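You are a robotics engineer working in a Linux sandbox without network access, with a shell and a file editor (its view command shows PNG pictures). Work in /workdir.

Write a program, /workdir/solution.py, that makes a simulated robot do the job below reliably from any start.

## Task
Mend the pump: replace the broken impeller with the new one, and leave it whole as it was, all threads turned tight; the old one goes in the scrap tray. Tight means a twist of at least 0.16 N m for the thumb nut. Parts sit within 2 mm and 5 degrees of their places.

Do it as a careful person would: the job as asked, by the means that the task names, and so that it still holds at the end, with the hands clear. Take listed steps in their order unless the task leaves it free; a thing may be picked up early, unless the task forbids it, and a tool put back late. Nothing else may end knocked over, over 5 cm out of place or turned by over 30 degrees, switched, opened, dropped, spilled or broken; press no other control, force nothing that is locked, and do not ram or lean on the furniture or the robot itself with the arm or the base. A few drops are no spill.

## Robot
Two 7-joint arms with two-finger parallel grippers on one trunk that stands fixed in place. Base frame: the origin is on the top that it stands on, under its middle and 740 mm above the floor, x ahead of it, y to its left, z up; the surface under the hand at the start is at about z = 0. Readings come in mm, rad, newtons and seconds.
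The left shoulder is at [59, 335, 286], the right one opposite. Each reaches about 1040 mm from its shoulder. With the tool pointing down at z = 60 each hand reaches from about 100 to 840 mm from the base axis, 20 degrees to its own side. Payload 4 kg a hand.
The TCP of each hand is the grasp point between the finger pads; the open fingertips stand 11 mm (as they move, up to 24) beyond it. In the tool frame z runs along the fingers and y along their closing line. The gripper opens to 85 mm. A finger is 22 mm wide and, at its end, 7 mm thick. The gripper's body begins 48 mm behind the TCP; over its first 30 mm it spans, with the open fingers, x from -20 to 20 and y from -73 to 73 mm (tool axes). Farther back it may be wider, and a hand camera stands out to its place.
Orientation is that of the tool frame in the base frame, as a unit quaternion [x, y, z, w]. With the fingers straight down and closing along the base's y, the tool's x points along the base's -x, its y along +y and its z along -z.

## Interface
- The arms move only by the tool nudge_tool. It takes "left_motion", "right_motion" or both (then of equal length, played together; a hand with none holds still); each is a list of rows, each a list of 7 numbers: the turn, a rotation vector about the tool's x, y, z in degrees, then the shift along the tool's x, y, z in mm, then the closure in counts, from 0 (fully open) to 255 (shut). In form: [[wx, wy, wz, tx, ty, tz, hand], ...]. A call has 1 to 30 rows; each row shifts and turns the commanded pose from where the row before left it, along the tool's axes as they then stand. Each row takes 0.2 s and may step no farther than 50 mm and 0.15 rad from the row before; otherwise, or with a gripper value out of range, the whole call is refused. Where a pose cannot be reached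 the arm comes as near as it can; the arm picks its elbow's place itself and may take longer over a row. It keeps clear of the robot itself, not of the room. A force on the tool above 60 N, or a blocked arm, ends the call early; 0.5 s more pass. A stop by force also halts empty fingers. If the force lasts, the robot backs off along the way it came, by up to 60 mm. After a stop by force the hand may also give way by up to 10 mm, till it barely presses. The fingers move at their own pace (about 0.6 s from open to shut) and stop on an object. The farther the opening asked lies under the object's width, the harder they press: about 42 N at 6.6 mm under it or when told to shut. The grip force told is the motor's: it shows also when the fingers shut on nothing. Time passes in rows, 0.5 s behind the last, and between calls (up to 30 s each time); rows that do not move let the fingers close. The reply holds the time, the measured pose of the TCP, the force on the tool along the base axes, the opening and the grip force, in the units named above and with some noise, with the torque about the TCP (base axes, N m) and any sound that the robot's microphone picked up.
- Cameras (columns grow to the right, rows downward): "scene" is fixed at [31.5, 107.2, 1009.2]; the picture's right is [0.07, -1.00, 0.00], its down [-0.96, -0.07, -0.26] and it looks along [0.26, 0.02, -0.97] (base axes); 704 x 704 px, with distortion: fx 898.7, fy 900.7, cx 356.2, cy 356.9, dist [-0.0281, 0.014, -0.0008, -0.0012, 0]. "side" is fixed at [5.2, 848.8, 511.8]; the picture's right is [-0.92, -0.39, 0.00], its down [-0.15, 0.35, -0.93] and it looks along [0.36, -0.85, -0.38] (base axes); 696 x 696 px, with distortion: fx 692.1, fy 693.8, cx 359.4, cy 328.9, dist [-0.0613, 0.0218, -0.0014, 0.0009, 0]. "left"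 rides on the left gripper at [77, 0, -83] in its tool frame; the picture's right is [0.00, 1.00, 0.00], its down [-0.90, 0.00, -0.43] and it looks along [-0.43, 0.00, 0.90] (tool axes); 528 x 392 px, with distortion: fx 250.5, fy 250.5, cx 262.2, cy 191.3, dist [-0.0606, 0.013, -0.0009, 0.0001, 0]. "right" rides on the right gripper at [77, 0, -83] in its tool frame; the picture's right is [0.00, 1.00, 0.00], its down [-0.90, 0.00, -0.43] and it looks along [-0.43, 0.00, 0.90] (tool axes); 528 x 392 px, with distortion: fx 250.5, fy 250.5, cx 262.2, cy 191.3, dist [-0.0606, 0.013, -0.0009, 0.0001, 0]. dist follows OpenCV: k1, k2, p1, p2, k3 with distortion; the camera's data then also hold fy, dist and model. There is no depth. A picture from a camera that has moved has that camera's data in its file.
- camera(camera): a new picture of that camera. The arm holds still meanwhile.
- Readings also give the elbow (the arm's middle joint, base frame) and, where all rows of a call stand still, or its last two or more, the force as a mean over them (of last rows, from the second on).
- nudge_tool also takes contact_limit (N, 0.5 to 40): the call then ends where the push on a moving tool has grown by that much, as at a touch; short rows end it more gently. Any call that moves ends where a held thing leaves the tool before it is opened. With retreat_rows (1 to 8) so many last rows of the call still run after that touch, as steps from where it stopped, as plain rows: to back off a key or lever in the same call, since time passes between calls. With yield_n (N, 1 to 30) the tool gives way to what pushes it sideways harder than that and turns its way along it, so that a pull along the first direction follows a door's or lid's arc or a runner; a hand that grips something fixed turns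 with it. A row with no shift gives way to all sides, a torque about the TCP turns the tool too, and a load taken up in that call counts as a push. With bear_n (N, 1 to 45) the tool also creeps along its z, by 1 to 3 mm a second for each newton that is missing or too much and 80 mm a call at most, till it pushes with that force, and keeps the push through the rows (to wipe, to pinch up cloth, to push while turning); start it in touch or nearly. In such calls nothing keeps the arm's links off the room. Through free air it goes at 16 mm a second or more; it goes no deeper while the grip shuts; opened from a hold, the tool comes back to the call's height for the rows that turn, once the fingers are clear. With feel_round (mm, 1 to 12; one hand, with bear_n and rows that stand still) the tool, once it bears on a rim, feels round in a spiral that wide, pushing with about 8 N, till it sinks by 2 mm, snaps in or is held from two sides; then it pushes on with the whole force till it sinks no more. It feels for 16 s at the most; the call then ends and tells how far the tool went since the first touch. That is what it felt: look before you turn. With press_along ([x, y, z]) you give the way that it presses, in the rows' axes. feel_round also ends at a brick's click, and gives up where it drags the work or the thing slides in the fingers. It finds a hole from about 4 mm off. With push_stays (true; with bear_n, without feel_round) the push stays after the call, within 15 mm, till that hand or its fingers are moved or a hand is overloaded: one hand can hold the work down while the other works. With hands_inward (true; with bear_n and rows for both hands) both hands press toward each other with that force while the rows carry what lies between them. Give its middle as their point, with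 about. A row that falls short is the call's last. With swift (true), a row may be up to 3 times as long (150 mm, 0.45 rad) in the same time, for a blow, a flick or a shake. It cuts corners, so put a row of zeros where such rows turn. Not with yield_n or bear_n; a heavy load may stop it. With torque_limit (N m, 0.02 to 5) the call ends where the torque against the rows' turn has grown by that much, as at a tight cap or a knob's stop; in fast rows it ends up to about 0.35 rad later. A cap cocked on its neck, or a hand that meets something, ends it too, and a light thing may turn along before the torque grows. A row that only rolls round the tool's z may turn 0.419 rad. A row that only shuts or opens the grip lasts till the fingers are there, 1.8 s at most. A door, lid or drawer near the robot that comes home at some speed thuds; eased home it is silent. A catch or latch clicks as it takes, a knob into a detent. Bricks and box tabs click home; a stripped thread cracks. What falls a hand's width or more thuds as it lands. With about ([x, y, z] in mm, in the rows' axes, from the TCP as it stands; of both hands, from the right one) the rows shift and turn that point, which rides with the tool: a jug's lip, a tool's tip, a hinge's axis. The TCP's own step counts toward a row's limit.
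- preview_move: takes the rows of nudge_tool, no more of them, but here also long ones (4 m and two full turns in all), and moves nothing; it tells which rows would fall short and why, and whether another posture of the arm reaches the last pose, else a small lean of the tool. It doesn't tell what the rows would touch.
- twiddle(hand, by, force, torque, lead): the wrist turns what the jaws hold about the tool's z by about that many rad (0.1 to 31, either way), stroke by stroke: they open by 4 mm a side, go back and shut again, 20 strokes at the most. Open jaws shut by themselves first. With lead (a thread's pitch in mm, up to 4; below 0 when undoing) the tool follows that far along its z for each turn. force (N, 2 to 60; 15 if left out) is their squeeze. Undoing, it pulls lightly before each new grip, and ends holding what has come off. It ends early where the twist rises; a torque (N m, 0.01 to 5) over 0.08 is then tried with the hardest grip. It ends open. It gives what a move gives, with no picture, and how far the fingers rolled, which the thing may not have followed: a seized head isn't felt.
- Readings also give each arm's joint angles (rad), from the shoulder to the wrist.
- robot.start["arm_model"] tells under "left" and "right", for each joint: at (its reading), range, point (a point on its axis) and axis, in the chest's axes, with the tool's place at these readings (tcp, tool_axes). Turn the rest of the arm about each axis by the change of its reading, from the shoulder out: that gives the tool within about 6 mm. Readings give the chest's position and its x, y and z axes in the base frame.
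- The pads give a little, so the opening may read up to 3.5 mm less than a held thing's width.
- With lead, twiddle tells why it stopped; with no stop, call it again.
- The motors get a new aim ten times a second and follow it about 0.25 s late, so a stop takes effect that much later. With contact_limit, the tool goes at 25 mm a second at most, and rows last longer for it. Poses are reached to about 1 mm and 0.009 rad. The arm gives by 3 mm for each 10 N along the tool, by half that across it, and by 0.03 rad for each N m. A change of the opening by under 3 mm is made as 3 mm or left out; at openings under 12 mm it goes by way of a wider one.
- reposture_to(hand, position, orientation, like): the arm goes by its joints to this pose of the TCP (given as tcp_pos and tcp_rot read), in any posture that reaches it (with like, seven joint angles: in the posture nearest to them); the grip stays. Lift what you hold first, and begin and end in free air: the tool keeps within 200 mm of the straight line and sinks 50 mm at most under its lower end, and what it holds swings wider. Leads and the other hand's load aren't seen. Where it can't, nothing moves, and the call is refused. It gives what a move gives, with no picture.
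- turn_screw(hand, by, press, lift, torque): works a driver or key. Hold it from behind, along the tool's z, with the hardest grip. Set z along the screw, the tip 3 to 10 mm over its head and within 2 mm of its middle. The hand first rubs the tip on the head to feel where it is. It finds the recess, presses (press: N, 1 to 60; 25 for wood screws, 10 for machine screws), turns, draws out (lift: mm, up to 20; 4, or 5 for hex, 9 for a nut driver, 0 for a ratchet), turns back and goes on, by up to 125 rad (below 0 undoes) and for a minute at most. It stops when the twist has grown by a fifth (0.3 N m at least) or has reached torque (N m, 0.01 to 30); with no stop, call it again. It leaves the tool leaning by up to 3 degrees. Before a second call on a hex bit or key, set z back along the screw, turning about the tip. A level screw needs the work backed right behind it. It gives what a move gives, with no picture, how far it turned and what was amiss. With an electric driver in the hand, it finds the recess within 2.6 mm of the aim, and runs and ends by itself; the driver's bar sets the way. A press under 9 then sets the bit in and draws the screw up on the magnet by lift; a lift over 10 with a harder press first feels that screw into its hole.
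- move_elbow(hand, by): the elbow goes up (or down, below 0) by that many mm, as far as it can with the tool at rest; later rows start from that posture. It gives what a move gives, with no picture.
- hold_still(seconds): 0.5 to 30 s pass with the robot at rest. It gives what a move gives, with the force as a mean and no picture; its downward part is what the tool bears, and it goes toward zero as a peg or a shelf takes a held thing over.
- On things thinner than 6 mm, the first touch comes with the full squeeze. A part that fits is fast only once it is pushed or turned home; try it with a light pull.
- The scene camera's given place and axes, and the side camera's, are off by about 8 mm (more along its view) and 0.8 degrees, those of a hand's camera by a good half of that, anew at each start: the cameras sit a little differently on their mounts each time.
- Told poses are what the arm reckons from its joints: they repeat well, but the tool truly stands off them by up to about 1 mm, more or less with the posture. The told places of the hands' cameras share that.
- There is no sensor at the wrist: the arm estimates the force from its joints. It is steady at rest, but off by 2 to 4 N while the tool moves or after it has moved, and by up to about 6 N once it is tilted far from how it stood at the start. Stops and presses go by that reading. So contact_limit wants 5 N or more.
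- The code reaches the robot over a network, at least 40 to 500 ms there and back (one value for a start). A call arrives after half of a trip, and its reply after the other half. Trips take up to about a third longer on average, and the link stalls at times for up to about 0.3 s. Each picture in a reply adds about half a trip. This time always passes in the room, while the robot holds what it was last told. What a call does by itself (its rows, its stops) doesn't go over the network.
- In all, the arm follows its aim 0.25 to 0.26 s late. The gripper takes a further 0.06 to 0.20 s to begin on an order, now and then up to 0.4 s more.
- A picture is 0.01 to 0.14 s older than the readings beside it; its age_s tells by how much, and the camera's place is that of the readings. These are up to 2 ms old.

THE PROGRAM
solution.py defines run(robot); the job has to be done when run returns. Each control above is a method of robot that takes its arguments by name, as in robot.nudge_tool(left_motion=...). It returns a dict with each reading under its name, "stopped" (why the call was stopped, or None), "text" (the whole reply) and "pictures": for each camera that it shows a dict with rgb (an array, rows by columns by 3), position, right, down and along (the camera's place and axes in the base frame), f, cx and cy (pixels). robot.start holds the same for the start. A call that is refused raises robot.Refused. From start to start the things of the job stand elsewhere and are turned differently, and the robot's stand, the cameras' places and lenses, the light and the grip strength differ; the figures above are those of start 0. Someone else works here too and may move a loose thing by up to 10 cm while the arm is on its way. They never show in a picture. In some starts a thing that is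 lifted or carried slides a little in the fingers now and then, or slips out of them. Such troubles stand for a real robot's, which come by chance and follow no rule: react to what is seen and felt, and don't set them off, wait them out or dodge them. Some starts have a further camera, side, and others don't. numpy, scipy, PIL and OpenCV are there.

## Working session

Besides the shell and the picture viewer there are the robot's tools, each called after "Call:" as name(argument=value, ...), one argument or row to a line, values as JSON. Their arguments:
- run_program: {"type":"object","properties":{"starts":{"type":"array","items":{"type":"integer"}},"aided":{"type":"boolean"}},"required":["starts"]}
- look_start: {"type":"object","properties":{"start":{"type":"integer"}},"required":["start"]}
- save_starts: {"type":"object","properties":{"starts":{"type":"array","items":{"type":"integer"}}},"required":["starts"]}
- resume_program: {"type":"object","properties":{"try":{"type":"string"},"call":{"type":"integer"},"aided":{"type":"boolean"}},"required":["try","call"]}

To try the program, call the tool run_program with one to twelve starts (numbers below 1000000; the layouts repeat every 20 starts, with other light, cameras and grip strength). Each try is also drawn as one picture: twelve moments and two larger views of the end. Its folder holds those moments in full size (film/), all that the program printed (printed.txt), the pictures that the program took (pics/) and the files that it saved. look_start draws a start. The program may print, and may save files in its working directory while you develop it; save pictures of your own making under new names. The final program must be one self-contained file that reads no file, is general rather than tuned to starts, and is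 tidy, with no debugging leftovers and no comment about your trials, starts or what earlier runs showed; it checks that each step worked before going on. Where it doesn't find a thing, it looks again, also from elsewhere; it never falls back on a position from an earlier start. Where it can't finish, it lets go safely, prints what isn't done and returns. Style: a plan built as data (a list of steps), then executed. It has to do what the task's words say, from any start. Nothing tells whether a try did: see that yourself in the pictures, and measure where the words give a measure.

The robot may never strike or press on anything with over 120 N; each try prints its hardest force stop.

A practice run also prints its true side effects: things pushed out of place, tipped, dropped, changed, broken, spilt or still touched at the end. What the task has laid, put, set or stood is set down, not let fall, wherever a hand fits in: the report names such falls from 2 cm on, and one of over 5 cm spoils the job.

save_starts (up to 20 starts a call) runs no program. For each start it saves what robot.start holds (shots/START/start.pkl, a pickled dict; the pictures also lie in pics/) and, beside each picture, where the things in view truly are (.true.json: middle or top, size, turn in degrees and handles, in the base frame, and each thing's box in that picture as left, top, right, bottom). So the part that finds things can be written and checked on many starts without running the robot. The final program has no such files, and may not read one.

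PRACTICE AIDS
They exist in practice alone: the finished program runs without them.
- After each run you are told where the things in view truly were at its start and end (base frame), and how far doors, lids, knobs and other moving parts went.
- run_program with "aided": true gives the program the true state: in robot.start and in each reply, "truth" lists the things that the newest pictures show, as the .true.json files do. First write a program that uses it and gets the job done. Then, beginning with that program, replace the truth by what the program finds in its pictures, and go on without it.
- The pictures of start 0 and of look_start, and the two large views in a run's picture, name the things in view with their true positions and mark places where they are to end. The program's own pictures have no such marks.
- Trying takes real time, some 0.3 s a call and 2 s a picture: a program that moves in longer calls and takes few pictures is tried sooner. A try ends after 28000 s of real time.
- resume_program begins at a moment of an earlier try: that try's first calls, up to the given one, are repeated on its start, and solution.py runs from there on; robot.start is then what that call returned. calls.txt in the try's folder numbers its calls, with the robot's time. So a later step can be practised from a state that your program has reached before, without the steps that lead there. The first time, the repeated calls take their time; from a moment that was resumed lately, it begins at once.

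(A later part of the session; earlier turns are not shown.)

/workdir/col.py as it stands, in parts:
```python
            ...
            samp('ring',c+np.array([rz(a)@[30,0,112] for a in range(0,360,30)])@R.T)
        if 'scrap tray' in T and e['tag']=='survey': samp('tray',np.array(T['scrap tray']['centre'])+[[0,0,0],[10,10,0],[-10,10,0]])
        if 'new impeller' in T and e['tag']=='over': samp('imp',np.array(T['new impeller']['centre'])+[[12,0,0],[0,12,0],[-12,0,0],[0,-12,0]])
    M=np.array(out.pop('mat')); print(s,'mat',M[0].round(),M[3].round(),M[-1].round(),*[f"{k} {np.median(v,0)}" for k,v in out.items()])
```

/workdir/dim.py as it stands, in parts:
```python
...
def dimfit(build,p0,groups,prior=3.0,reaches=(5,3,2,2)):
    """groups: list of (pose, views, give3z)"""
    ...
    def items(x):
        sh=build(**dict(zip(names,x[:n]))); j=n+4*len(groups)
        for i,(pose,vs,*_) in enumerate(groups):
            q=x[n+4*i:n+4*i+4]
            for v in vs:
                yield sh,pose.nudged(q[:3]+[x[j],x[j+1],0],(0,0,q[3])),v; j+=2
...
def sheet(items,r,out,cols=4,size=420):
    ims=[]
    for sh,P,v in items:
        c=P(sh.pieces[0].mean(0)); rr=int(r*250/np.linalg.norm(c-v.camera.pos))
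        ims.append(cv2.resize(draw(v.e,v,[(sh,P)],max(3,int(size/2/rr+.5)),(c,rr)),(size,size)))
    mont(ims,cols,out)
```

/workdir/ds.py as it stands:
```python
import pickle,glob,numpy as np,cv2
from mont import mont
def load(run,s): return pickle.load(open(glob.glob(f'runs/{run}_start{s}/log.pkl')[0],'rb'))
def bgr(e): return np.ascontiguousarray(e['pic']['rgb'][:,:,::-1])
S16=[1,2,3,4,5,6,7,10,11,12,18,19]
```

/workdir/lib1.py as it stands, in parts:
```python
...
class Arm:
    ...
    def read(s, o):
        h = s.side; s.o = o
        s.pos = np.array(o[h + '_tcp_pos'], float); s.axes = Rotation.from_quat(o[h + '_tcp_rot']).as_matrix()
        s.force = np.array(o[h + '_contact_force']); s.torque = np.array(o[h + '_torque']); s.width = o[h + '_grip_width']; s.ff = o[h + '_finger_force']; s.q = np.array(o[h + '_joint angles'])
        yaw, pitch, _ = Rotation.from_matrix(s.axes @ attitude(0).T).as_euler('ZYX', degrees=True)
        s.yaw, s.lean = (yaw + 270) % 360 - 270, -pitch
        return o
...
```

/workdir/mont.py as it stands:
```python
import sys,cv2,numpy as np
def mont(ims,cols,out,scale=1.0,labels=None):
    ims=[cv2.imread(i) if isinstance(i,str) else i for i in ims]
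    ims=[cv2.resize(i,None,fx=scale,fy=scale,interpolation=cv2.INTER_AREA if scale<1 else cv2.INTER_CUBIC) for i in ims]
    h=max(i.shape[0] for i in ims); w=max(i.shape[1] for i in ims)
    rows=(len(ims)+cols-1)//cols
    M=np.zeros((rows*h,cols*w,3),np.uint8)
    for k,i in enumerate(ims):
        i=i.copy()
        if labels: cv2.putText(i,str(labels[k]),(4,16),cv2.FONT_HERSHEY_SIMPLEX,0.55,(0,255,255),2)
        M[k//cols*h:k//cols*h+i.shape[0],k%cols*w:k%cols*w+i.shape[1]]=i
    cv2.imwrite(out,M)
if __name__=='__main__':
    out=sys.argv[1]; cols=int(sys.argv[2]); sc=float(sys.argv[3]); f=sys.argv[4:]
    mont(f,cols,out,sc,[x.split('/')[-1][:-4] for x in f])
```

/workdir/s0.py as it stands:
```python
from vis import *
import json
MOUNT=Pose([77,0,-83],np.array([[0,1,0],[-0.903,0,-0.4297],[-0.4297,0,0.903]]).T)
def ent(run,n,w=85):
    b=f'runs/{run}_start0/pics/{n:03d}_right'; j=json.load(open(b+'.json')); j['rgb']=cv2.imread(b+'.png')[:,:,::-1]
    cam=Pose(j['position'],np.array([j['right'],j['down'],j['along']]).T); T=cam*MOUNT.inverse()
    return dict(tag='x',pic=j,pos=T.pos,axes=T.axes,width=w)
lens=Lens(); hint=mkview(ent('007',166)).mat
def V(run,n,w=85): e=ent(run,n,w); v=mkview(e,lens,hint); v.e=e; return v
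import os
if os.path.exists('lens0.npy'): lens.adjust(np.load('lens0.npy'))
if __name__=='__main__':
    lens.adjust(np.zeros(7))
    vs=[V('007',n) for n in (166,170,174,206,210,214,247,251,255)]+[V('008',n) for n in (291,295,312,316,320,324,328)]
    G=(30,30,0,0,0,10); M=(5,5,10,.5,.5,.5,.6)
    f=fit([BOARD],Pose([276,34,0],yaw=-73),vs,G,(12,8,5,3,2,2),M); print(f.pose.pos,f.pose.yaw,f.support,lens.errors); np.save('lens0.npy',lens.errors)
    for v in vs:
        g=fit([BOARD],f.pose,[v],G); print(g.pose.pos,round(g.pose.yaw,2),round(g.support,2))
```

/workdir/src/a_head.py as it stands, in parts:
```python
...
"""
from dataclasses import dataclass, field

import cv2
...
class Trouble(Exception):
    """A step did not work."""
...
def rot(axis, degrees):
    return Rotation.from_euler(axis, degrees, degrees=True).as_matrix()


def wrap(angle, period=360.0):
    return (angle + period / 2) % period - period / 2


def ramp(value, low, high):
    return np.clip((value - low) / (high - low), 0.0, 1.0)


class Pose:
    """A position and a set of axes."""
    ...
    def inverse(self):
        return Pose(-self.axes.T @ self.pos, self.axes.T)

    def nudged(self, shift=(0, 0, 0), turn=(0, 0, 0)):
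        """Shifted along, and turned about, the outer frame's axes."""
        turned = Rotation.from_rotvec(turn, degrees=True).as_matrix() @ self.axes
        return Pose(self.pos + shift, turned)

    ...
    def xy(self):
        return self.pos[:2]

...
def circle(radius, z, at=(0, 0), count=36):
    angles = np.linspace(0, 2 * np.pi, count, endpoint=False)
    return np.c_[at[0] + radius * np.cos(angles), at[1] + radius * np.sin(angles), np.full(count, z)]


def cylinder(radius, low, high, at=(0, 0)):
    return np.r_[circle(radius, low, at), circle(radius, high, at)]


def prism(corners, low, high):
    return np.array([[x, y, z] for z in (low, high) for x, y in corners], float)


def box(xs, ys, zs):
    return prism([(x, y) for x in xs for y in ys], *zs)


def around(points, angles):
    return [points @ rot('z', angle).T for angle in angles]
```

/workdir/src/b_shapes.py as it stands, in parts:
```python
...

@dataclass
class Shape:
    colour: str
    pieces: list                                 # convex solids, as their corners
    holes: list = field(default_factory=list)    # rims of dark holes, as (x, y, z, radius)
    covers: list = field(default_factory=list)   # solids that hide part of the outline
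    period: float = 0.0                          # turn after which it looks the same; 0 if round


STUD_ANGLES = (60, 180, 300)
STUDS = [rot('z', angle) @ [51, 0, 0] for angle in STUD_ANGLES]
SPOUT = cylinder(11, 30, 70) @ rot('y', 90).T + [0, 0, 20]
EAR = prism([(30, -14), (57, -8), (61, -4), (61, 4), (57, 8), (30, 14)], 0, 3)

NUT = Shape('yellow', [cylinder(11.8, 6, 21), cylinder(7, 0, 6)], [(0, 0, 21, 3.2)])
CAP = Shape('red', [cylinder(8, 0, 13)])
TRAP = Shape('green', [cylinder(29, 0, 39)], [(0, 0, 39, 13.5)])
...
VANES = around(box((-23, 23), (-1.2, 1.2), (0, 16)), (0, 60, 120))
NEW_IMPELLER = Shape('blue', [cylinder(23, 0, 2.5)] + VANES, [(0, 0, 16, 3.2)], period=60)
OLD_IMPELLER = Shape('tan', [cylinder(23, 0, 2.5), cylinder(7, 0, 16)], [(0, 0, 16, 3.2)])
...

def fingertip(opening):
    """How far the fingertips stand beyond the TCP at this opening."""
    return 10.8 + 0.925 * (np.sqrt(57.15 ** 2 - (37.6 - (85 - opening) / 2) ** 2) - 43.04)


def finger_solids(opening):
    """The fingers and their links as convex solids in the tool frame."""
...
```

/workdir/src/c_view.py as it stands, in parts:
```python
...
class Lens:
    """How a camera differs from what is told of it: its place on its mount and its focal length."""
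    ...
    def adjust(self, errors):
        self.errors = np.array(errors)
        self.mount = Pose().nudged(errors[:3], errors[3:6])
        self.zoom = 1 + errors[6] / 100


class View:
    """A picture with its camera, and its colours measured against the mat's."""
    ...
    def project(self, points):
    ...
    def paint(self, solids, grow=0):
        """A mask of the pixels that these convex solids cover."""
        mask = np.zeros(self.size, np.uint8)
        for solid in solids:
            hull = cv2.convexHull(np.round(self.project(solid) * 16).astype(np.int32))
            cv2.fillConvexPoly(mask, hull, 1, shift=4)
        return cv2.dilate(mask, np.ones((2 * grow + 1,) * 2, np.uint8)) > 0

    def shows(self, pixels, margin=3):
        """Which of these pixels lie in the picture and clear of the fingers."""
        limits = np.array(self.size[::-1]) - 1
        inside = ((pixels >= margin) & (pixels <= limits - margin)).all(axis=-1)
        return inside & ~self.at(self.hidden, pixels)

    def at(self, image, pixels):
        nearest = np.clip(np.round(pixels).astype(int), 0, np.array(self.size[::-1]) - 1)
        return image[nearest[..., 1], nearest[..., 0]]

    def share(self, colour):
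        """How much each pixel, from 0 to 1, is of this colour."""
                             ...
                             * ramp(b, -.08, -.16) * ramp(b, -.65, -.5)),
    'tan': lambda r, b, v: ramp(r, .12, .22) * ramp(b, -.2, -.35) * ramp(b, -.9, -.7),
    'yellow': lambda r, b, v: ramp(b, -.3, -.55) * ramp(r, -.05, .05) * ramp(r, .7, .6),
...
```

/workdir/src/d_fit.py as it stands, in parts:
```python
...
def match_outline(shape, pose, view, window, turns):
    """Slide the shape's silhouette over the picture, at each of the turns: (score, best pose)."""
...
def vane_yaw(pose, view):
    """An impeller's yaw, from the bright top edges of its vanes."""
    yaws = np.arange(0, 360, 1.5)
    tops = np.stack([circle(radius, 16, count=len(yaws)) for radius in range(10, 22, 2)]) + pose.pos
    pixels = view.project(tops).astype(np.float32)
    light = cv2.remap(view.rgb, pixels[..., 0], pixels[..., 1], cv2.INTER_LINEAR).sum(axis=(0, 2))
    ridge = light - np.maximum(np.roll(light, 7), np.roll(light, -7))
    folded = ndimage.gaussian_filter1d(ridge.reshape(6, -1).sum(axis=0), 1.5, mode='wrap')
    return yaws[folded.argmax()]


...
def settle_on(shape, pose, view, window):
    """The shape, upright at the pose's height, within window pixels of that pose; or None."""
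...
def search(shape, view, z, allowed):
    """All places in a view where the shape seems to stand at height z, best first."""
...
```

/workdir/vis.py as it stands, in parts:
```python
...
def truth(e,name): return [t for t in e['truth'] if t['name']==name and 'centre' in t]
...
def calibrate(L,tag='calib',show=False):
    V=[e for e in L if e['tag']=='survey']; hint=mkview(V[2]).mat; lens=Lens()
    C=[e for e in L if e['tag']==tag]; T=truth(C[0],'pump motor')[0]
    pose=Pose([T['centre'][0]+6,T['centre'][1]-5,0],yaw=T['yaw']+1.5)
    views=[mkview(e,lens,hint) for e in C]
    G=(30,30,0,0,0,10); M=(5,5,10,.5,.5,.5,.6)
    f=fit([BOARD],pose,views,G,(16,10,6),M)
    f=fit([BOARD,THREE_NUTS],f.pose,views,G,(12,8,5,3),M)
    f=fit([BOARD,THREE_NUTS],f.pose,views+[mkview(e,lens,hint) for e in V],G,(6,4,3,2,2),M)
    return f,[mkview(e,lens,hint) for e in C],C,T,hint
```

View /workdir/v/a.png

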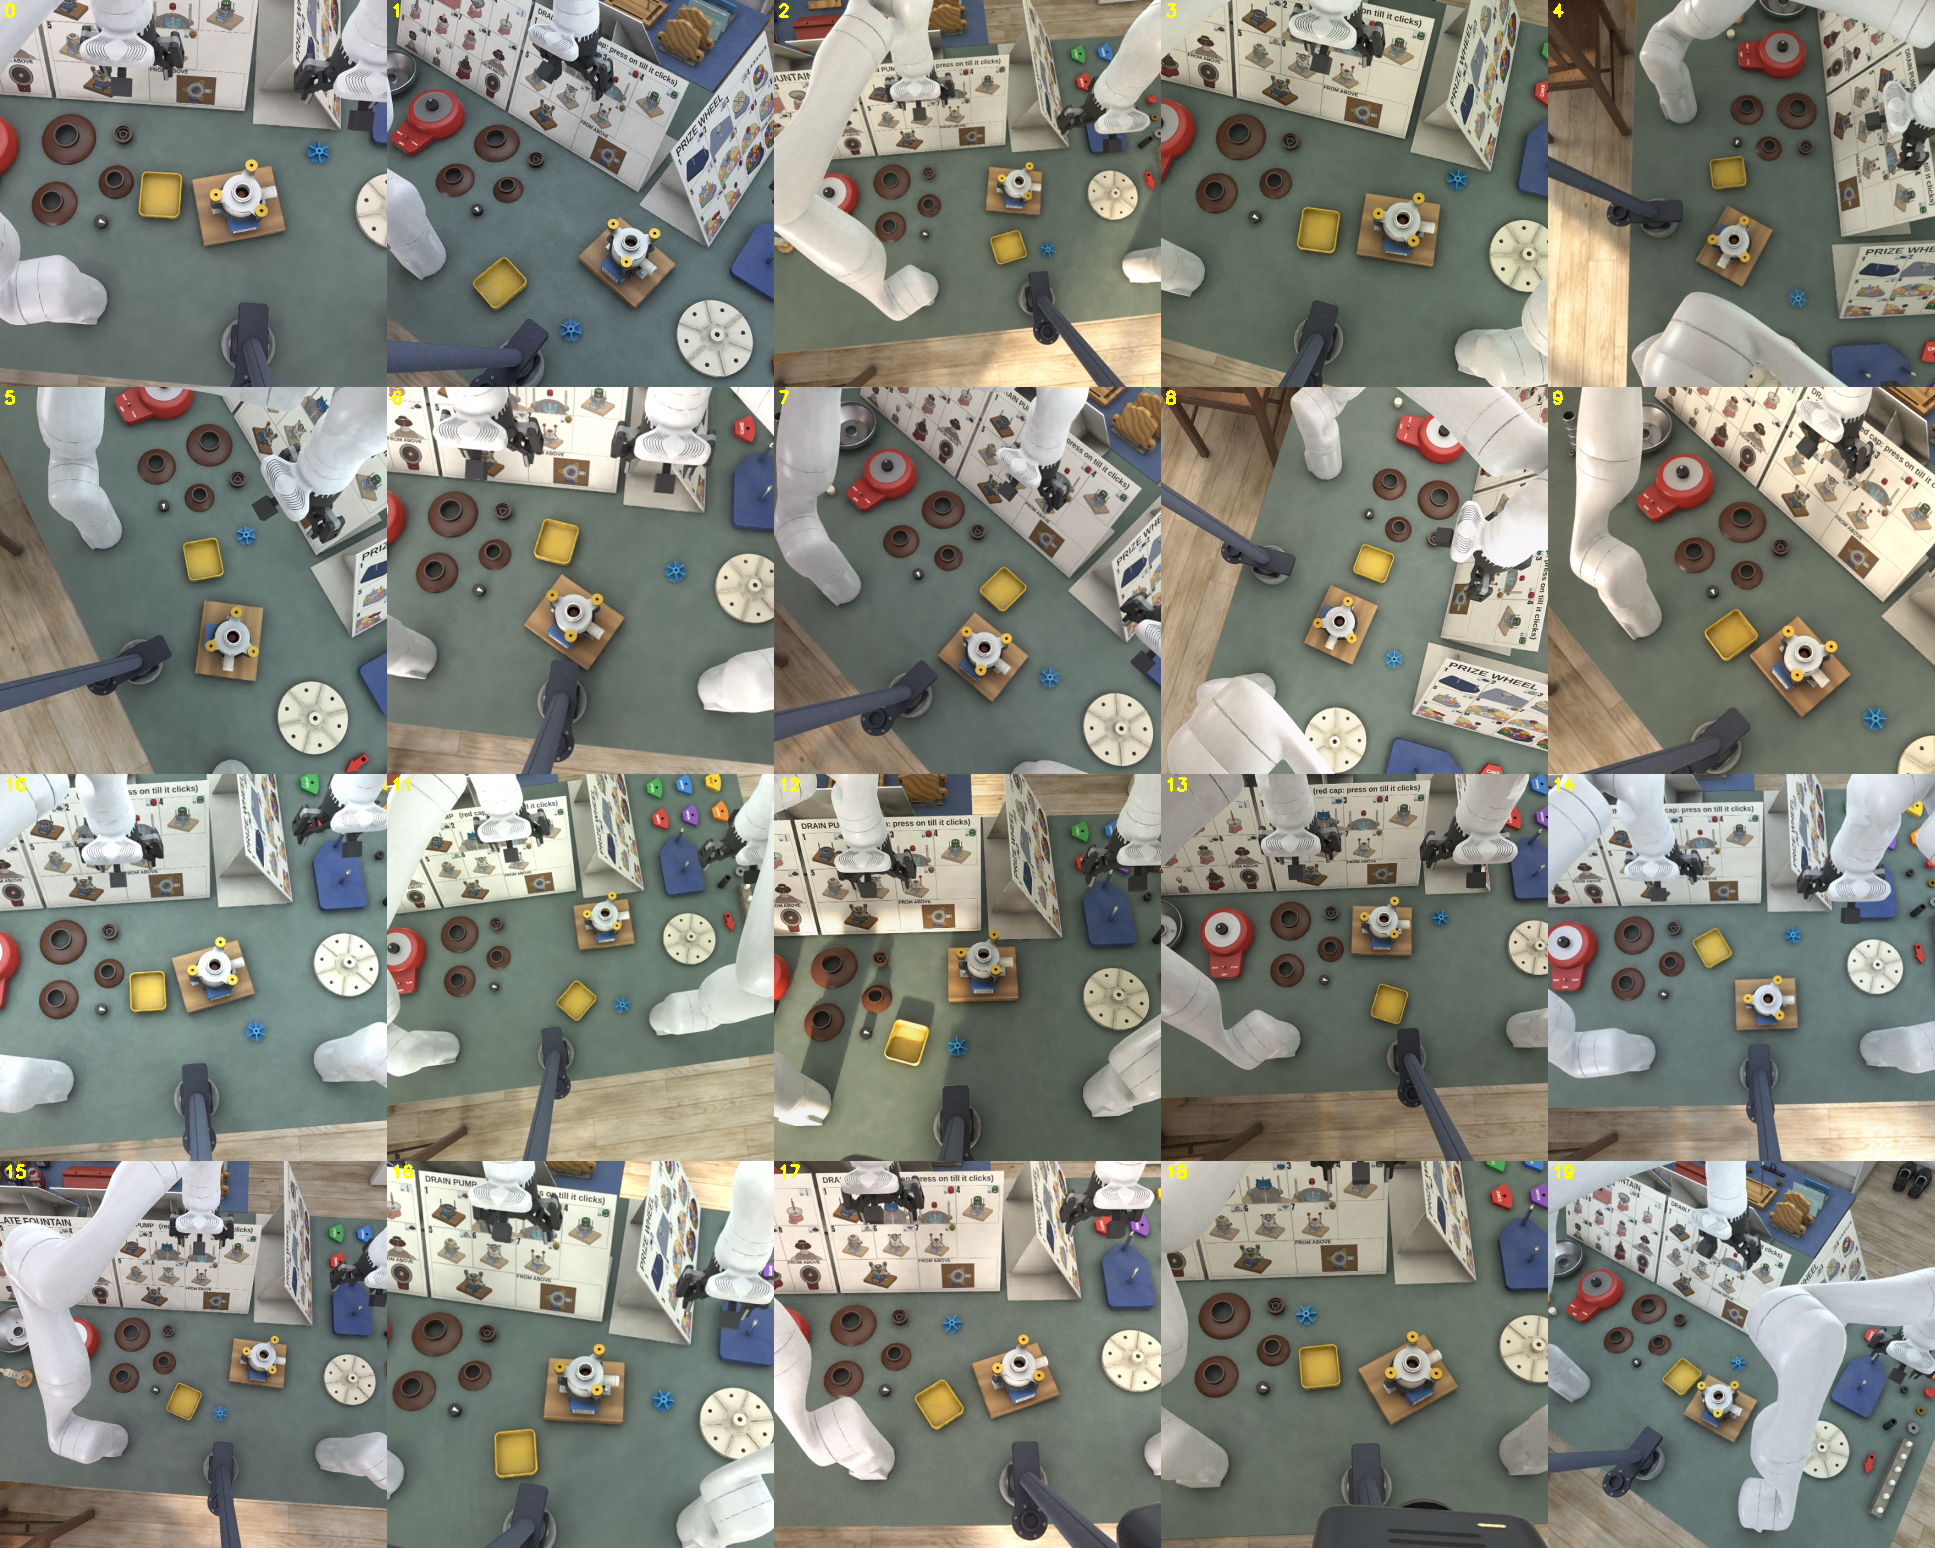

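View /workdir/start0/pics/000_side.png

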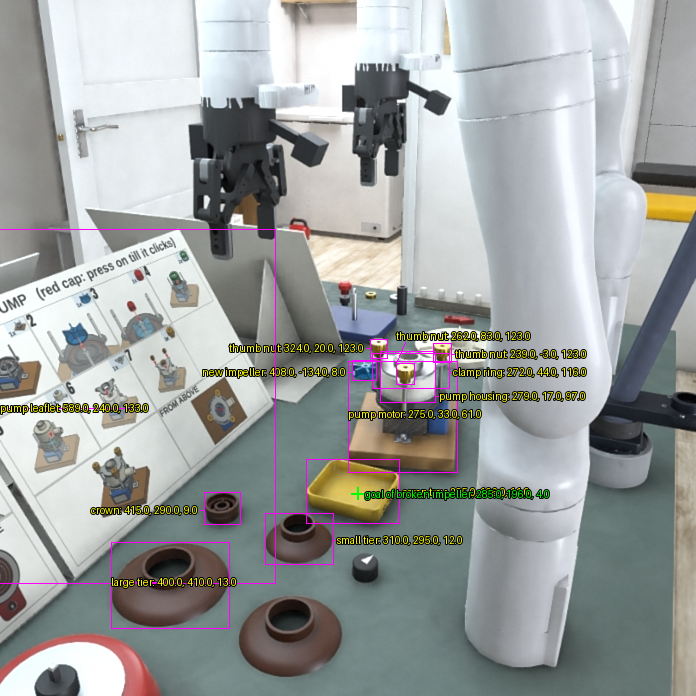

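```bash
cd /workdir; python - <<'EOF'
import pickle,numpy as np
s=pickle.load(open('shots/11/start.pkl','rb'))
m=s['arm_model']['right']
print(m if not isinstance(m,dict) else {k:v for k,v in m.items()})
print([k for k in s])
from ds import *
for st in (11,12,6,7):
    L=load('016',st)
    for e in L[:12]: print(st,e['tag'],e['pos'].round(),round(e['yaw']),round(e['lean']),e['q'])
EOF
grep -h "tw \|^\[" runs/012_start0/printed.txt runs/011_start0/printed.txt | cut -c1-120 | tail -12
```

```text
{'at': [0.01047, 0.0555, 0.40945, 1.67744, -0.02251, 1.41494, -2.73964], 'range': [[-3.05433, 3.05433], [-2.19911, 2.19911], [-3.05433, 3.05433], [0.03491, 2.53073], [-3.05433, 3.05433], [-2.04204, 2.04204], [-3.05433, 3.05433]], 'point': [[60.0, -330.0, -128.3], [60.1, -335.4, 0.0], [71.8, -341.6, 210.1], [86.0, -335.6, 420.0], [277.9, -410.3, 387.2], [374.2, -451.0, 370.6], [374.0, -450.8, 203.1]], 'axis': [[0.0, 0.0, 1.0], [-0.0105, 0.9999, 0.0], [-0.0555, -0.0006, -0.9985], [0.3878, 0.9215, -0.0221], [-0.9089, 0.3863, 0.1569], [0.3912, 0.9203, 0.0001], [0.0016, -0.0008, 1.0]], 'slides': [False, False, False, False, False, False, False], 'tcp': [373.8, -450.6, 61.1], 'tool_axes': [[-1.0, 0.0, 0.0016], [0.0, 1.0, 0.0008], [-0.0016, 0.0008, -1.0]]}
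['stopped', 'text', 'clock', 'left_tcp_pos', 'left_tcp_rot', 'left_contact_force', 'left_torque', 'left_grip_width', 'left_finger_force', 'left_joint angles', 'left_elbow', 'right_tcp_pos', 'right_tcp_rot', 'right_contact_force', 'right_torque', 'right_grip_width', 'right_finger_force', 'right_joint angles', 'right_elbow', 'chest position', 'chest axes', 'pictures', 'arm_model']
11 scene [ 380. -150.  400.] -90 0 [ 0.288  0.138 -0.265  1.415  0.035  1.592  1.018]
11 survey [ 400. -191.  320.] 0 -20 [ 0.042  0.422 -0.407  1.377  0.021  1.693  2.707]
11 survey [402. 129. 320.] 0 -20 [ 0.723  0.946 -0.394  0.408  0.028  2.023  2.155]
11 survey [270. -29. 318.] 0 -20 [ 0.429  0.356 -0.471  1.487 -0.112  1.553  2.262]
11 calib [ 367. -189.  215.] 0 0 [ 0.122  0.208 -0.356  1.962  0.082  0.991  2.632]
11 calib [ 367. -188.  215.] -65 0 [ 0.264  0.192 -0.199  1.972  0.049  0.979  1.518]
11 calib [ 367. -189.  214.] -130 0 [ 0.382  0.185 -0.051  1.977  0.007  0.976  0.435]
11 calib [ 366. -189.  215.] -195 0 [ 0.506  0.176  0.093  1.986 -0.021  0.972 -0.663]
11 tray [ 146. -107.  160.] -90 0 [ 0.761  0.098 -0.457  2.334  0.054  0.719  0.314]
11 over [ 131. -166.  109.] -109 25 [ 0.873  0.463 -0.419  2.248  0.202  0.929 -0.208]
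11 near [ 123. -191.   50.] -109 25 [ 0.932  0.611 -0.34   2.377  0.309  0.654 -0.304]
11 over [  71. -160.  104.] -104 30 [ 1.061  0.546 -0.471  2.22   0.159  0.963 -0.339]
12 scene [ 380. -150.  400.] -90 0 [ 0.335  0.136 -0.211  1.417  0.033  1.593  1.026]
12 survey [ 400. -190.  320.] 0 -20 [ 0.042  0.421 -0.398  1.379  0.009  1.691  2.71 ]
12 survey [400. 130. 318.] 0 -20 [ 0.726  0.946 -0.387  0.415  0.026  2.019  2.161]
12 survey [269. -30. 320.] 0 -20 [ 0.407  0.354 -0.497  1.491 -0.108  1.553  2.257]
12 calib [364. -69. 215.] 0 0 [ 0.412  0.349 -0.387  1.778  0.147  1.045  2.288]
12 calib [364. -69. 215.] -65 0 [ 0.586  0.323 -0.168  1.791  0.073  1.03   1.227]
12 calib [364. -68. 216.] -130 0 [ 0.761  0.314  0.077  1.792 -0.035  1.037  0.201]
12 calib [364. -70. 214.] -195 0 [ 0.922  0.316  0.284  1.806 -0.103  1.031 -0.866]
12 tray [193.  85. 160.] -90 0 [ 1.15   0.468 -0.155  1.768  0.091  0.909  0.225]
12 over [181.  -3. 118.] -84 0 [ 1.093  0.391 -0.157  2.094  0.103  0.667  0.356]
12 near [182.  -3.  54.] -84 0 [ 1.122  0.543 -0.122  2.157  0.152  0.452  0.311]
12 held [183.  -2.  30.] -84 0 [ 1.122  0.607 -0.112  2.169  0.164  0.377  0.305]
6 scene [ 380. -150.  400.] -90 0 [ 0.328  0.136 -0.215  1.417  0.028  1.593  1.033]
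6 survey [ 400. -190.  320.] 0 -20 [ 7.500e-02  4.170e-01 -3.530e-01  1.377e+00  2.000e-03  1.693e+00
  2.721e+00]
6 survey [400. 130. 320.] 0 -20 [ 0.724  0.941 -0.387  0.421  0.023  2.016  2.157]
6 survey [270. -30. 321.] 0 -20 [ 0.41   0.354 -0.494  1.485 -0.106  1.557  2.257]
6 calib [171.  -6. 215.] 0 0 [ 0.827  0.236 -0.494  1.944  0.131  1.     1.756]
6 calib [171.  -6. 214.] -65 0 [ 0.969  0.211 -0.321  1.957  0.084  0.986  0.675]
6 calib [171.  -7. 215.] -130 0 [ 1.093  0.197 -0.166  1.965  0.033  0.981 -0.405]
6 calib [171.  -6. 215.] -195 0 [ 1.223  0.195 -0.019  1.962  0.007  0.988 -1.503]
6 tray [351.  25. 161.] -90 0 [ 0.785  0.515 -0.141  1.684  0.087  0.951  0.614]
6 over [ 312. -223.  118.] -81 0 [ 0.368  0.255 -0.037  2.321  0.019  0.567  1.309]
6 near [ 312. -221.   55.] -81 0 [ 0.384  0.45  -0.026  2.396  0.044  0.297  1.279]
6 held [ 312. -222.   28.] -81 0 [ 0.389  0.539 -0.017  2.414  0.054  0.188  1.271]
7 scene [ 380. -150.  400.] -90 0 [ 0.288  0.136 -0.262  1.417  0.037  1.59   1.026]
7 survey [ 400. -190.  320.] 0 -20 [ 0.04   0.426 -0.405  1.372  0.016  1.7    2.704]
7 survey [400. 131. 319.] 0 -20 [ 0.724  0.942 -0.389  0.419  0.023  2.014  2.155]
7 survey [270. -31. 319.] 0 -20 [ 0.412  0.354 -0.494  1.491 -0.101  1.553  2.255]
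7 calib [188. -55. 216.] 0 0 [ 0.618  0.141 -0.567  2.056  0.086  0.967  1.915]
7 calib [186. -55. 215.] -65 0 [ 0.738  0.131 -0.443  2.059  0.072  0.965  0.787]
7 calib [187. -55. 214.] -130 0 [ 0.834  0.122 -0.332  2.066  0.051  0.96  -0.325]
7 calib [187. -55. 215.] -195 0 [ 0.922  0.117 -0.23   2.063  0.03   0.967 -1.428]
7 tray [345.  -2. 161.] -90 0 [ 0.67   0.475 -0.257  1.77   0.145  0.915  0.588]
7 over [ 267. -195.  119.] -109 5 [ 0.492  0.255 -0.169  2.334  0.15   0.635  0.456]
7 near [ 266. -200.   54.] -109 5 [ 0.548  0.45  -0.093  2.423  0.257  0.354  0.361]
7 held [ 265. -202.   29.] -109 5 [ 0.607  0.536 -0.023  2.454  0.298  0.23   0.319]
tw             t=1065.0 p=[239.5  -3.8 147.3] ypr=[-163.     0.1   -0.2] F=[ 1.5  0.7 -0.8] T=[-0.01  0.1   0.05] w=35.5
[ 0.79  0.37 -0.34  1.69  0.14  1.1   0.41]
[ 0.24  0.85 -1.51  1.67  0.85  1.46  1.3 ]
[ 1.66  0.43  0.9   1.72 -0.37  1.16 -0.66]
[ 0.25  0.84 -1.5   1.67  0.85  1.46  1.3 ]
[ 0.8   0.37 -0.32  1.68  0.13  1.11  0.41]
[ 1.66  0.44  0.9   1.72 -0.37  1.17 -0.66]
[ 1.4   0.36  0.49  1.71 -0.18  1.11  0.69]
[ 1.95  0.71  1.39  2.01 -0.79  1.13 -0.22]
tw             t=1004.7 p=[240.5  -3.8 151. ] ypr=[140.1  -0.2  -0.2] F=[ 0.9 -1.7  0.8] T=[ 0.3  -0.1   0.11] w=35.5 ff
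[ 2.29  0.82  2.08  2.29 -0.7   1.39 -3.06]
tw             t=1093.4 p=[ 172.4 -118.2  198.4] ypr=[-1.5 -0.1  0.1] F=[ 0.1 -1.8 -1.1] T=[ 0.31 -0.12  0.12] w=0.0 ff=
```

```bash
cd /workdir; python - <<'EOF'
import re
p='src/a_head.py'; s=open(p).read()
s=s.replace("from dataclasses import dataclass, field\n","from copy import copy\nfrom dataclasses import dataclass, field\n")
open(p,'w').write(s)
p='src/b_shapes.py'; s=open(p).read()
a=s.index("STUD_ANGLES ="); b=s.index("def fingertip")
s=s[:a]+'''# The pump's frame: the origin is on the table under its shaft, and x runs along the spout.
STUD_ANGLES = (60, 180, 300)
STUDS = [rot('z', angle) @ [51, 0, 0] for angle in STUD_ANGLES]
SPOUT = cylinder(11, 30, 70) @ rot('y', 90).T + [0, 0, 12]
EAR = prism([(30, -13.6), (56, -8.3), (60, -4), (60, 4), (56, 8.3), (30, 13.6)], 1.5, 3.3)
VANES = around(box((-22.8, 22.8), (-1.1, 1.1), (0, 14.8)), (0, 60, 120))

NUT = Shape('yellow', [cylinder(11.6, 8.8, 20.6), cylinder(7, 0, 8.8)], [(0, 0, 20.6, 3.1)])
CAP = Shape('red', [np.r_[cylinder(7.9, 0, 11), circle(7.4, 12.2)]])
TRAP = Shape('green', [cylinder(28.9, 0, 38.8)], [(0, 0, 38.8, 13.7)])
HOUSING = Shape('white', [cylinder(37.6, 0, 40.6), cylinder(16.2, 40.6, 60.6), SPOUT],
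                [(0, 0, 60.6, 13.3)], period=360)
RING = Shape('white', [cylinder(36.8, 1.5, 3.3), cylinder(20.5, 3.3, 14.7)] + around(EAR, STUD_ANGLES),
             [(0, 0, 14.7, 17.6)] + [(x, y, 3.2, 3.7) for x, y, _ in STUDS], period=120)
IMPELLER = Shape('blue', [cylinder(22.9, 0, 2.2)] + VANES, [(0, 0, 15.7, 3.1)], period=60)
BROKEN_IMPELLER = Shape('tan', [cylinder(22.9, 0, 2.2), cylinder(8, 0, 15.7)], [(0, 0, 15.7, 3.1)])
TRAY = Shape('yellow', [np.concatenate([cylinder(10, 0, 22, (x, y))
                                        for x in (-32.5, 32.5) for y in (-37.5, 37.5)])], period=180)
BOARD = Shape('wood', [box((-84.7, 84.7), (-69.8, 69.8), (4, 22))], period=180,
              covers=[cylinder(42, 18, 112), SPOUT + [0, 0, 66], box((-32, 32), (-62, -20), (18, 55))]
              + [cylinder(13, 60, 140, stud) for stud in STUDS])
THREE_NUTS = Shape('yellow', [cylinder(11.6, 121.8, 133.6, stud) for stud in STUDS],
                   [(x, y, 133.6, 3.1) for x, y, _ in STUDS], period=120)


'''+s[b:]
open(p,'w').write(s)
p='src/d_fit.py'; s=open(p).read()
s=s.replace("NEW_IMPELLER","IMPELLER").replace("return yaws[folded.argmax()]","return pose.yaw + wrap(yaws[folded.argmax()] - pose.yaw, 60)").replace("circle(radius, 16, count","circle(radius, 14.8, count")
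open(p,'w').write(s)
EOF
cat > t5.py <<'EOF'
from dim import *
# tray dimensions and the old impeller in the tray
def tray(a,b,r,H,t): return Shape('yellow',[np.concatenate([np.r_[circle(r-t,0,(x,y)),circle(r,H,(x,y))] for x in (-a+r,a-r) for y in (-b+r,b-r)])],period=180)
vs=[V('008',n) for n in (312,316,320,291,295)]+[V('007',155),V('007',166),V('010',388),V('010',362)]
f=search(TRAY,vs[0],0,lambda xy:True)[0]; print(f.pose.pos,f.pose.yaw,f.support)
it=dimfit(tray,dict(a=42.5,b=47.5,r=10,H=22,t=0),[(f.pose,vs)])
A=it[:5]
for v in vs[:3]+vs[-2:]:
    g=settle_on(BROKEN_IMPELLER,Pose([285,197,4]),v,10); print(g and (g.pose.pos,g.support))
    A.append((BROKEN_IMPELLER,g.pose if g else Pose([285,197,4]),v))
    for p in ([285+10,197+5,6],[285+32,197,4]):
        u=v.project(np.array(p,float)); l=np.log(v.at(v.rgb,u)); print('   ',(l[0]-l[1]).round(2),(l[2]-l[1]).round(2),l.mean().round(2))
sheet(A,70,'v/a.png',5,350)
EOF
python t5.py
```

```text
[284.95 195.65   0.  ] -89.57578558559595 1.0
{'a': 42.5, 'b': 47.8, 'r': 11.6, 'H': 21.2, 't': 2.4} med 0.23 [array([284.3, 196.2,   0.3])]
None
    0.29 -0.31 0.1
    0.26 -0.58 0.11
None
    0.3 -0.3 -0.31
    0.27 -0.7 0.08
None
    0.33 -0.41 -0.1
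    0.28 -0.67 0.15
None
    0.31 -0.32 0.13
    0.29 -0.59 0.16
None
    0.3 -0.32 0.11
    0.29 -0.58 0.14
```

View /workdir/v/a.png

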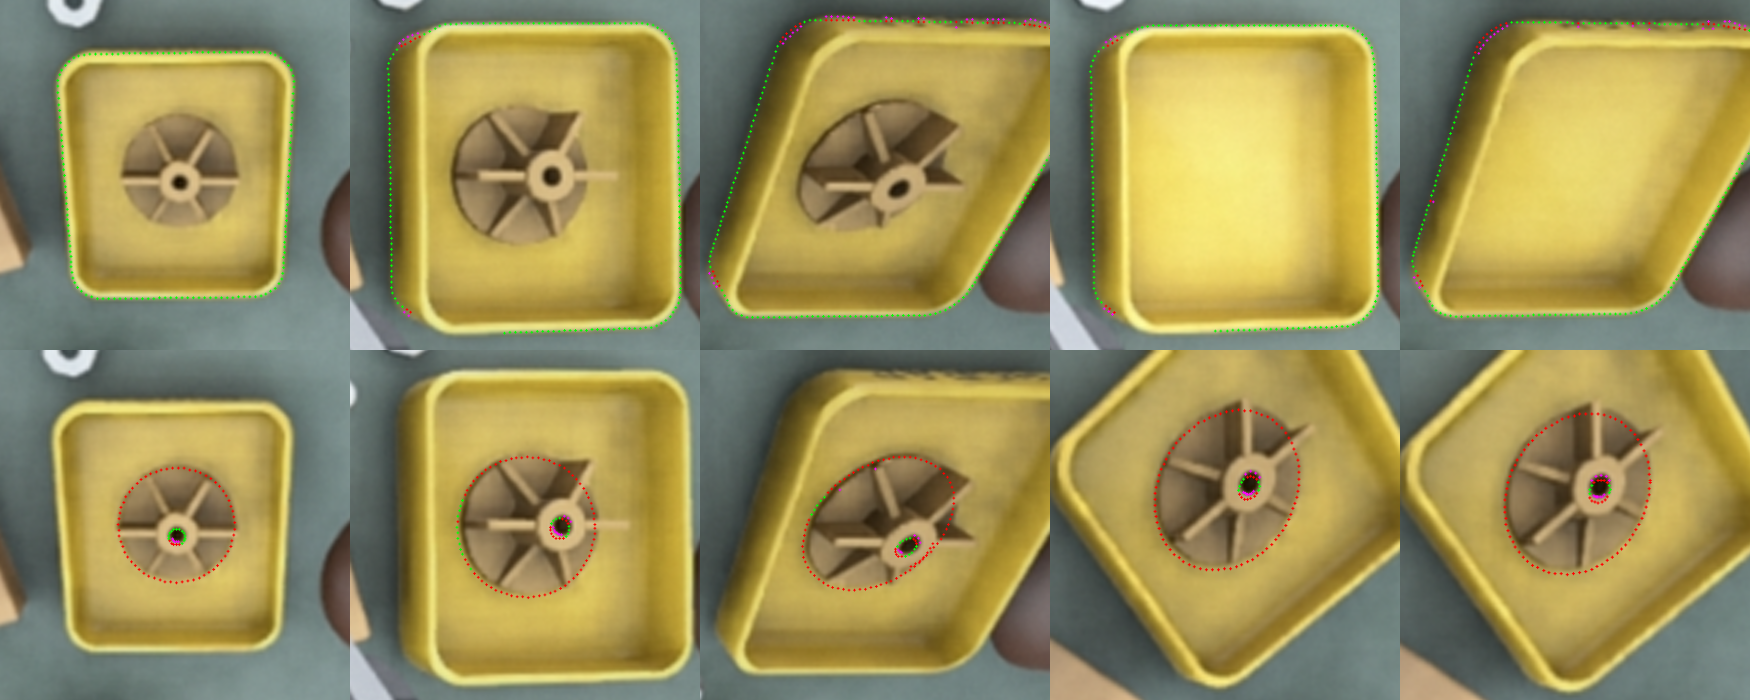

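```bash
cd /workdir; python - <<'EOF'
p='src/c_view.py'; s=open(p).read()
s=s.replace("""'tan': lambda r, b, v: ramp(r, .12, .22) * ramp(b, -.2, -.35) * ramp(b, -.9, -.7),""","""'tan': lambda r, b, v: ramp(r, .12, .22) * ramp(b, -.1, -.18) * ramp(b, -.58, -.42),""")
s=s.replace('''    def shows(self, pixels, margin=3):''','''    def behind(self, solids):
        """The same view, less what these solids hide."""
        view = copy(self)
        view.hidden = self.hidden | self.paint(solids, grow=2)
        return view

    def shows(self, pixels, margin=3):''')
open(p,'w').write(s)
p='src/b_shapes.py'; s=open(p).read()
s=s.replace("""TRAY = Shape('yellow', [np.concatenate([cylinder(10, 0, 22, (x, y))
                                        for x in (-32.5, 32.5) for y in (-37.5, 37.5)])], period=180)""","""TRAY = Shape('yellow', [np.concatenate([np.r_[circle(9.3, 0, (x, y)), circle(11.5, 21.5, (x, y))]
                                        for x in (-31, 31) for y in (-36.2, 36.2)])], period=180)""")
s=s.replace('''if round

''','''if round

    def solids(self, pose):
        return [pose(solid) for solid in self.pieces + self.covers]

    @property
    def height(self):
        return max(piece[:, 2].max() for piece in self.pieces)

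''',1)
open(p,'w').write(s)
EOF
cat > src/e_arm.py <<'EOF'
# ---------------------------------------------------------------- the arm
# A stance is the TCP's x, y and z, the tool's yaw, and its lean about the fingers' closing line.

UP = np.array([0, 0, 1, 0, 0])
SHUT = 255
PITCH = 1.0


def attitude(yaw, lean):
    """The tool's axes. At yaw 0 the fingers close along y, and the camera is on the robot's side."""
    turn = Rotation.from_euler('ZY', np.stack([yaw, -lean], axis=-1), degrees=True)
    return turn.as_matrix() @ np.diag([-1.0, 1.0, -1.0])


def stance_of(tool):
    yaw, pitch, _ = Rotation.from_matrix(tool.axes @ attitude(0, 0).T).as_euler('ZYX', degrees=True)
    return np.r_[tool.pos, yaw, -pitch]


def tool_of(stance):
    return Pose(stance[:3], attitude(*stance[3:]))


def between(way, climb=15):
    """Stances along a way, one for each row."""
    stances = []
    for start, end in zip(way, way[1:]):
        change = end - start
        count = max(np.linalg.norm(change[:2]) / 40, abs(change[2]) / climb, np.linalg.norm(change[3:]) / 8)
        stances.extend(np.linspace(start, end, int(count) + 2)[1:])
    return np.array(stances)


class Arm:
    def __init__(self, robot, side):
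        self.robot, self.side, self.closure = robot, side, 0
        joints = robot.start['arm_model'][side]
        self.shoulder = np.add(robot.start['chest position'], joints['point'][1])
        self.read(robot.start)

    def read(self, reply):
        axes = Rotation.from_quat(reply[f'{self.side}_tcp_rot']).as_matrix()
        self.tool = Pose(reply[f'{self.side}_tcp_pos'], axes)
        self.stance = self.unwound(stance_of(self.tool))
        self.width = reply[f'{self.side}_grip_width']
        self.stopped = reply['stopped'] or ''
        self.text = reply['text']
        self.gripping = self.closure == SHUT and self.width > 8 and 'left the tool' not in self.stopped

    def heading(self, stances):
        return np.degrees(np.arctan2(stances[..., 1] - self.shoulder[1], stances[..., 0] - self.shoulder[0]))

    def unwound(self, stances):
        """The same stances, each with its yaw counted within the wrist's range."""
        stances = np.array(stances, float)
        middle = self.heading(stances) - 150
        stances[..., 3] = middle + wrap(stances[..., 3] - middle)
        return stances

    def reaches(self, stances):
        wrists = stances[:, :3] - 310 * attitude(stances[:, 3], stances[:, 4])[..., 2]
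        stretch = np.linalg.norm(wrists - self.shoulder, axis=1)
        roll = stances[:, 3] - self.heading(stances)
        return (stretch > 266) & (stretch < 715) & (roll > -300) & (roll < 0)

    def play(self, rows, **limits):
        for first in range(0, len(rows), 30):
            motion = [[float(value) for value in row] for row in rows[first:first + 30]]
            self.read(self.robot.nudge_tool(**{f'{self.side}_motion': motion}, **limits))
            if self.closure == SHUT and not self.gripping:
                raise Trouble('the fingers are empty')
            if self.stopped and not limits:
                raise Trouble(self.stopped)
            if self.stopped:
                return

    def move(self, *way, climb=15, **limits):
        tool, rows = self.tool, []
        for stance in between([self.stance, *way], climb):
            step = tool.inverse() * tool_of(stance)
            shift = np.round(step.pos, 1)
            turn = np.round(Rotation.from_matrix(step.axes).as_rotvec(degrees=True), 1)
            rows.append([*turn, *shift, self.closure])
            tool = tool * Pose().nudged(shift, turn)
        self.play(rows, **limits)

    def settle(self, goal):
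        """Go to a stance close by, as exactly as the arm can."""
        for _ in range(4):
            self.move(goal, climb=5)
            error = np.abs(self.stance - goal)
            if np.hypot(*error[:2]) < 0.35 and error[2] < 1 and error[3:].max() < 0.4:
                return
        if error.max() > 3:
            raise Trouble('the arm falls short')

    def lower(self, goal, push=6, climb=2):
        """Go down until there, or until something is felt twice; tells how far above the goal that is."""
        for _ in range(4):
            before = self.stance[2]
            self.move(goal, climb=climb, contact_limit=push)
            if not self.stopped or before - self.stance[2] < 1:
                break
        return self.stance[2] - goal[2]

    def open(self, opening):
        self.closure = round((85 - opening) * 3)
        self.play([[0] * 6 + [self.closure]])

    def shut(self):
        self.closure = SHUT
        self.play([[0] * 6 + [SHUT]])

    def screw(self, angle, **limits):
        """Roll the shut fingers clockwise (below 0: back), following the thread."""
        count = int(abs(angle) / 8.3) + 1
        depths = np.round(np.linspace(0, PITCH * angle / 360, count + 1), 1)
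        self.play([[0, 0, round(angle / count, 1), 0, 0, step, SHUT] for step in np.diff(depths)], **limits)

    def twiddle(self, angle, **options):
        self.closure = SHUT
        self.read(self.robot.twiddle(hand=self.side, by=float(np.radians(angle)),
                                     lead=float(PITCH * np.sign(angle)), **options))
        if 'still held' not in self.stopped:
            self.closure, self.gripping = round((85 - self.width) * 3), False


EOF
cat > src/f_room.py <<'EOF'
# ---------------------------------------------------------------- room to move

CELL = 2.5
FLOOR = np.stack(np.meshgrid(np.arange(-100, 600, CELL), np.arange(-480, 420, CELL), [0.0], indexing='ij'),
                 axis=-1)[:, :, 0]
BACK = 445                  # what stands beyond this x is taken to be as tall as a leaflet
CLUTTER_TOP, LEAFLET_TOP = 45, 275
ROBOT = [cylinder(55, 0, 60), cylinder(40, 0, 105, (45, 0)), cylinder(27, 0, 999),
         cylinder(50, 0, 999, (60, 330)), cylinder(50, 0, 999, (60, -330))]


def cell_of(points):
    cells = np.round((points[..., :2] - FLOOR[0, 0, :2]) / CELL).astype(int)
    return tuple(np.moveaxis(np.clip(cells, 0, np.array(FLOOR.shape[:2]) - 1), -1, 0))


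def footprint(solid, grow=0):
    mask = np.zeros(FLOOR.shape[:2], np.uint8)
    cv2.fillConvexPoly(mask, cv2.convexHull(np.stack(cell_of(solid)[::-1], axis=1).astype(np.int32)), 1)
    return cv2.dilate(mask, cv2.getStructuringElement(cv2.MORPH_ELLIPSE, (2 * grow + 1,) * 2)) > 0


def bare_mat(view):
    """The cells of the floor that a view shows, from well above, as bare mat."""
    rays = FLOOR - view.camera.pos
    steep = np.hypot(rays[..., 0], rays[..., 1]) < -1.1 * rays[..., 2]
    pixels = view.project(FLOOR[steep])
    bare = np.zeros_like(steep)
    bare[steep] = view.shows(pixels) & view.at(ndimage.binary_opening(view.share('mat') > 0.5, iterations=3), pixels)
    return bare


def hand_balls(opening):
    """Balls (x, y, z, radius) that hold the hand, its camera and the wrist, in the tool frame."""
    tip, half = fingertip(opening), opening / 2
    finger = [(5, half + 3, tip - 5, 6), (5, half + 6, tip - 18, 8), (3, half + 11, tip - 32, 12),
              (3, half + 17, tip - 48, 15), (0, 46 + half / 4, -62, 16), (6, 28, -70, 20)]
    fingers = np.concatenate([np.multiply(finger, (x, y, 1, 1)) for x in (1, -1) for y in (1, -1)])
    return np.r_[fingers, [(0, 0, -105, 42), (0, 0, -160, 46), (0, 0, -220, 50),
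                           (84, 0, -93, 34), (50, 0, -180, 36)]]


class Room:
    """What stands on the table, as a map of heights."""

    def __init__(self, bare, solids):
        heights = np.where(bare, 0, np.where(FLOOR[..., 0] > BACK, LEAFLET_TOP, CLUTTER_TOP))
        for solid in ROBOT + solids:
            heights = np.maximum(heights, footprint(solid) * int(np.ceil(solid[:, 2].max())))
        self.levels = [(top, CELL * (ndimage.distance_transform_edt(heights < top) - 0.5))
                       for top in np.unique(heights[heights > 0])]

    def gap(self, centres, radii):
        """For each set of balls, how near it comes to anything."""
        cells = cell_of(centres)
        gaps = [np.hypot(np.maximum(distance[cells], 0), np.maximum(centres[..., 2] - top, 0))
                for top, distance in self.levels]
        return (np.min(gaps, axis=0) - radii).min(axis=-1)

    def hand_gap(self, stances, opening):
        balls = hand_balls(opening)
        turned = np.einsum('sij,bj->sbi', attitude(stances[:, 3], stances[:, 4]), balls[:, :3])
        return self.gap(stances[:, None, :3] + turned, balls[:, 3])

    def shape_gap(self, shape, yaw, places):
        """The gap round a shape that stands at each of these places."""
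        middles = np.array([piece.mean(axis=0) * (1, 1, 0) for piece in shape.pieces])
        radii = [np.linalg.norm((piece - middle)[:, :2], axis=1).max()
                 for piece, middle in zip(shape.pieces, middles)]
        return self.gap(places[:, None] + Pose(yaw=yaw)(middles), np.array(radii))


EOF
cat > src/g_job.py <<'EOF'
# ---------------------------------------------------------------- the parts

@dataclass(eq=False)
class Part:
    name: str
    shape: Shape
    seat: tuple         # its foot's place in the pump's frame
    mouth: float        # the height of its foot from which the pump guides it
    width: float        # where the fingers take it
    opening: float      # of the fingers round it
    grip: float         # the fingertips' height above its foot
    key: float = 15     # it fits again after this turn
    jaws: tuple = tuple(range(0, 180, 15))   # directions across it in which the fingers may close
    push: float = 6     # newtons that seat it


NUTS = [Part(f'thumb nut {number}', NUT, (x, y, 113), 121, width=24, opening=33, grip=5)
        for number, (x, y, _) in enumerate(STUDS, 1)]
CLAMP_RING = Part('clamp ring', RING, (0, 0, 109), 127, width=41, opening=52, grip=4.8, key=360)
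PUMP_HOUSING = Part('housing', HOUSING, (0, 0, 66), 105, width=33, opening=44, grip=45, key=360)
COIN_TRAP = Part('coin trap', TRAP, (0, 0, 66), 100, width=58, opening=68, grip=22, key=360, jaws=(30, 90, 150))
LOCK_CAP = Part('lock cap', CAP, (0, 0, 87), 96, width=16, opening=27, grip=2, push=18)
OLD_IMPELLER = Part('broken impeller', BROKEN_IMPELLER, (0, 0, 71), 96, width=46, opening=52, grip=5.5, jaws=(120,))
NEW_IMPELLER = Part('new impeller', IMPELLER, (0, 0, 71), 96, width=46, opening=52, grip=4.5, key=60,
                    jaws=(0, 60, 120))

THREAD_TURNS = 6.15         # from where a nut catches to where it bears on the ring
TIGHT = 0.3                 # N m
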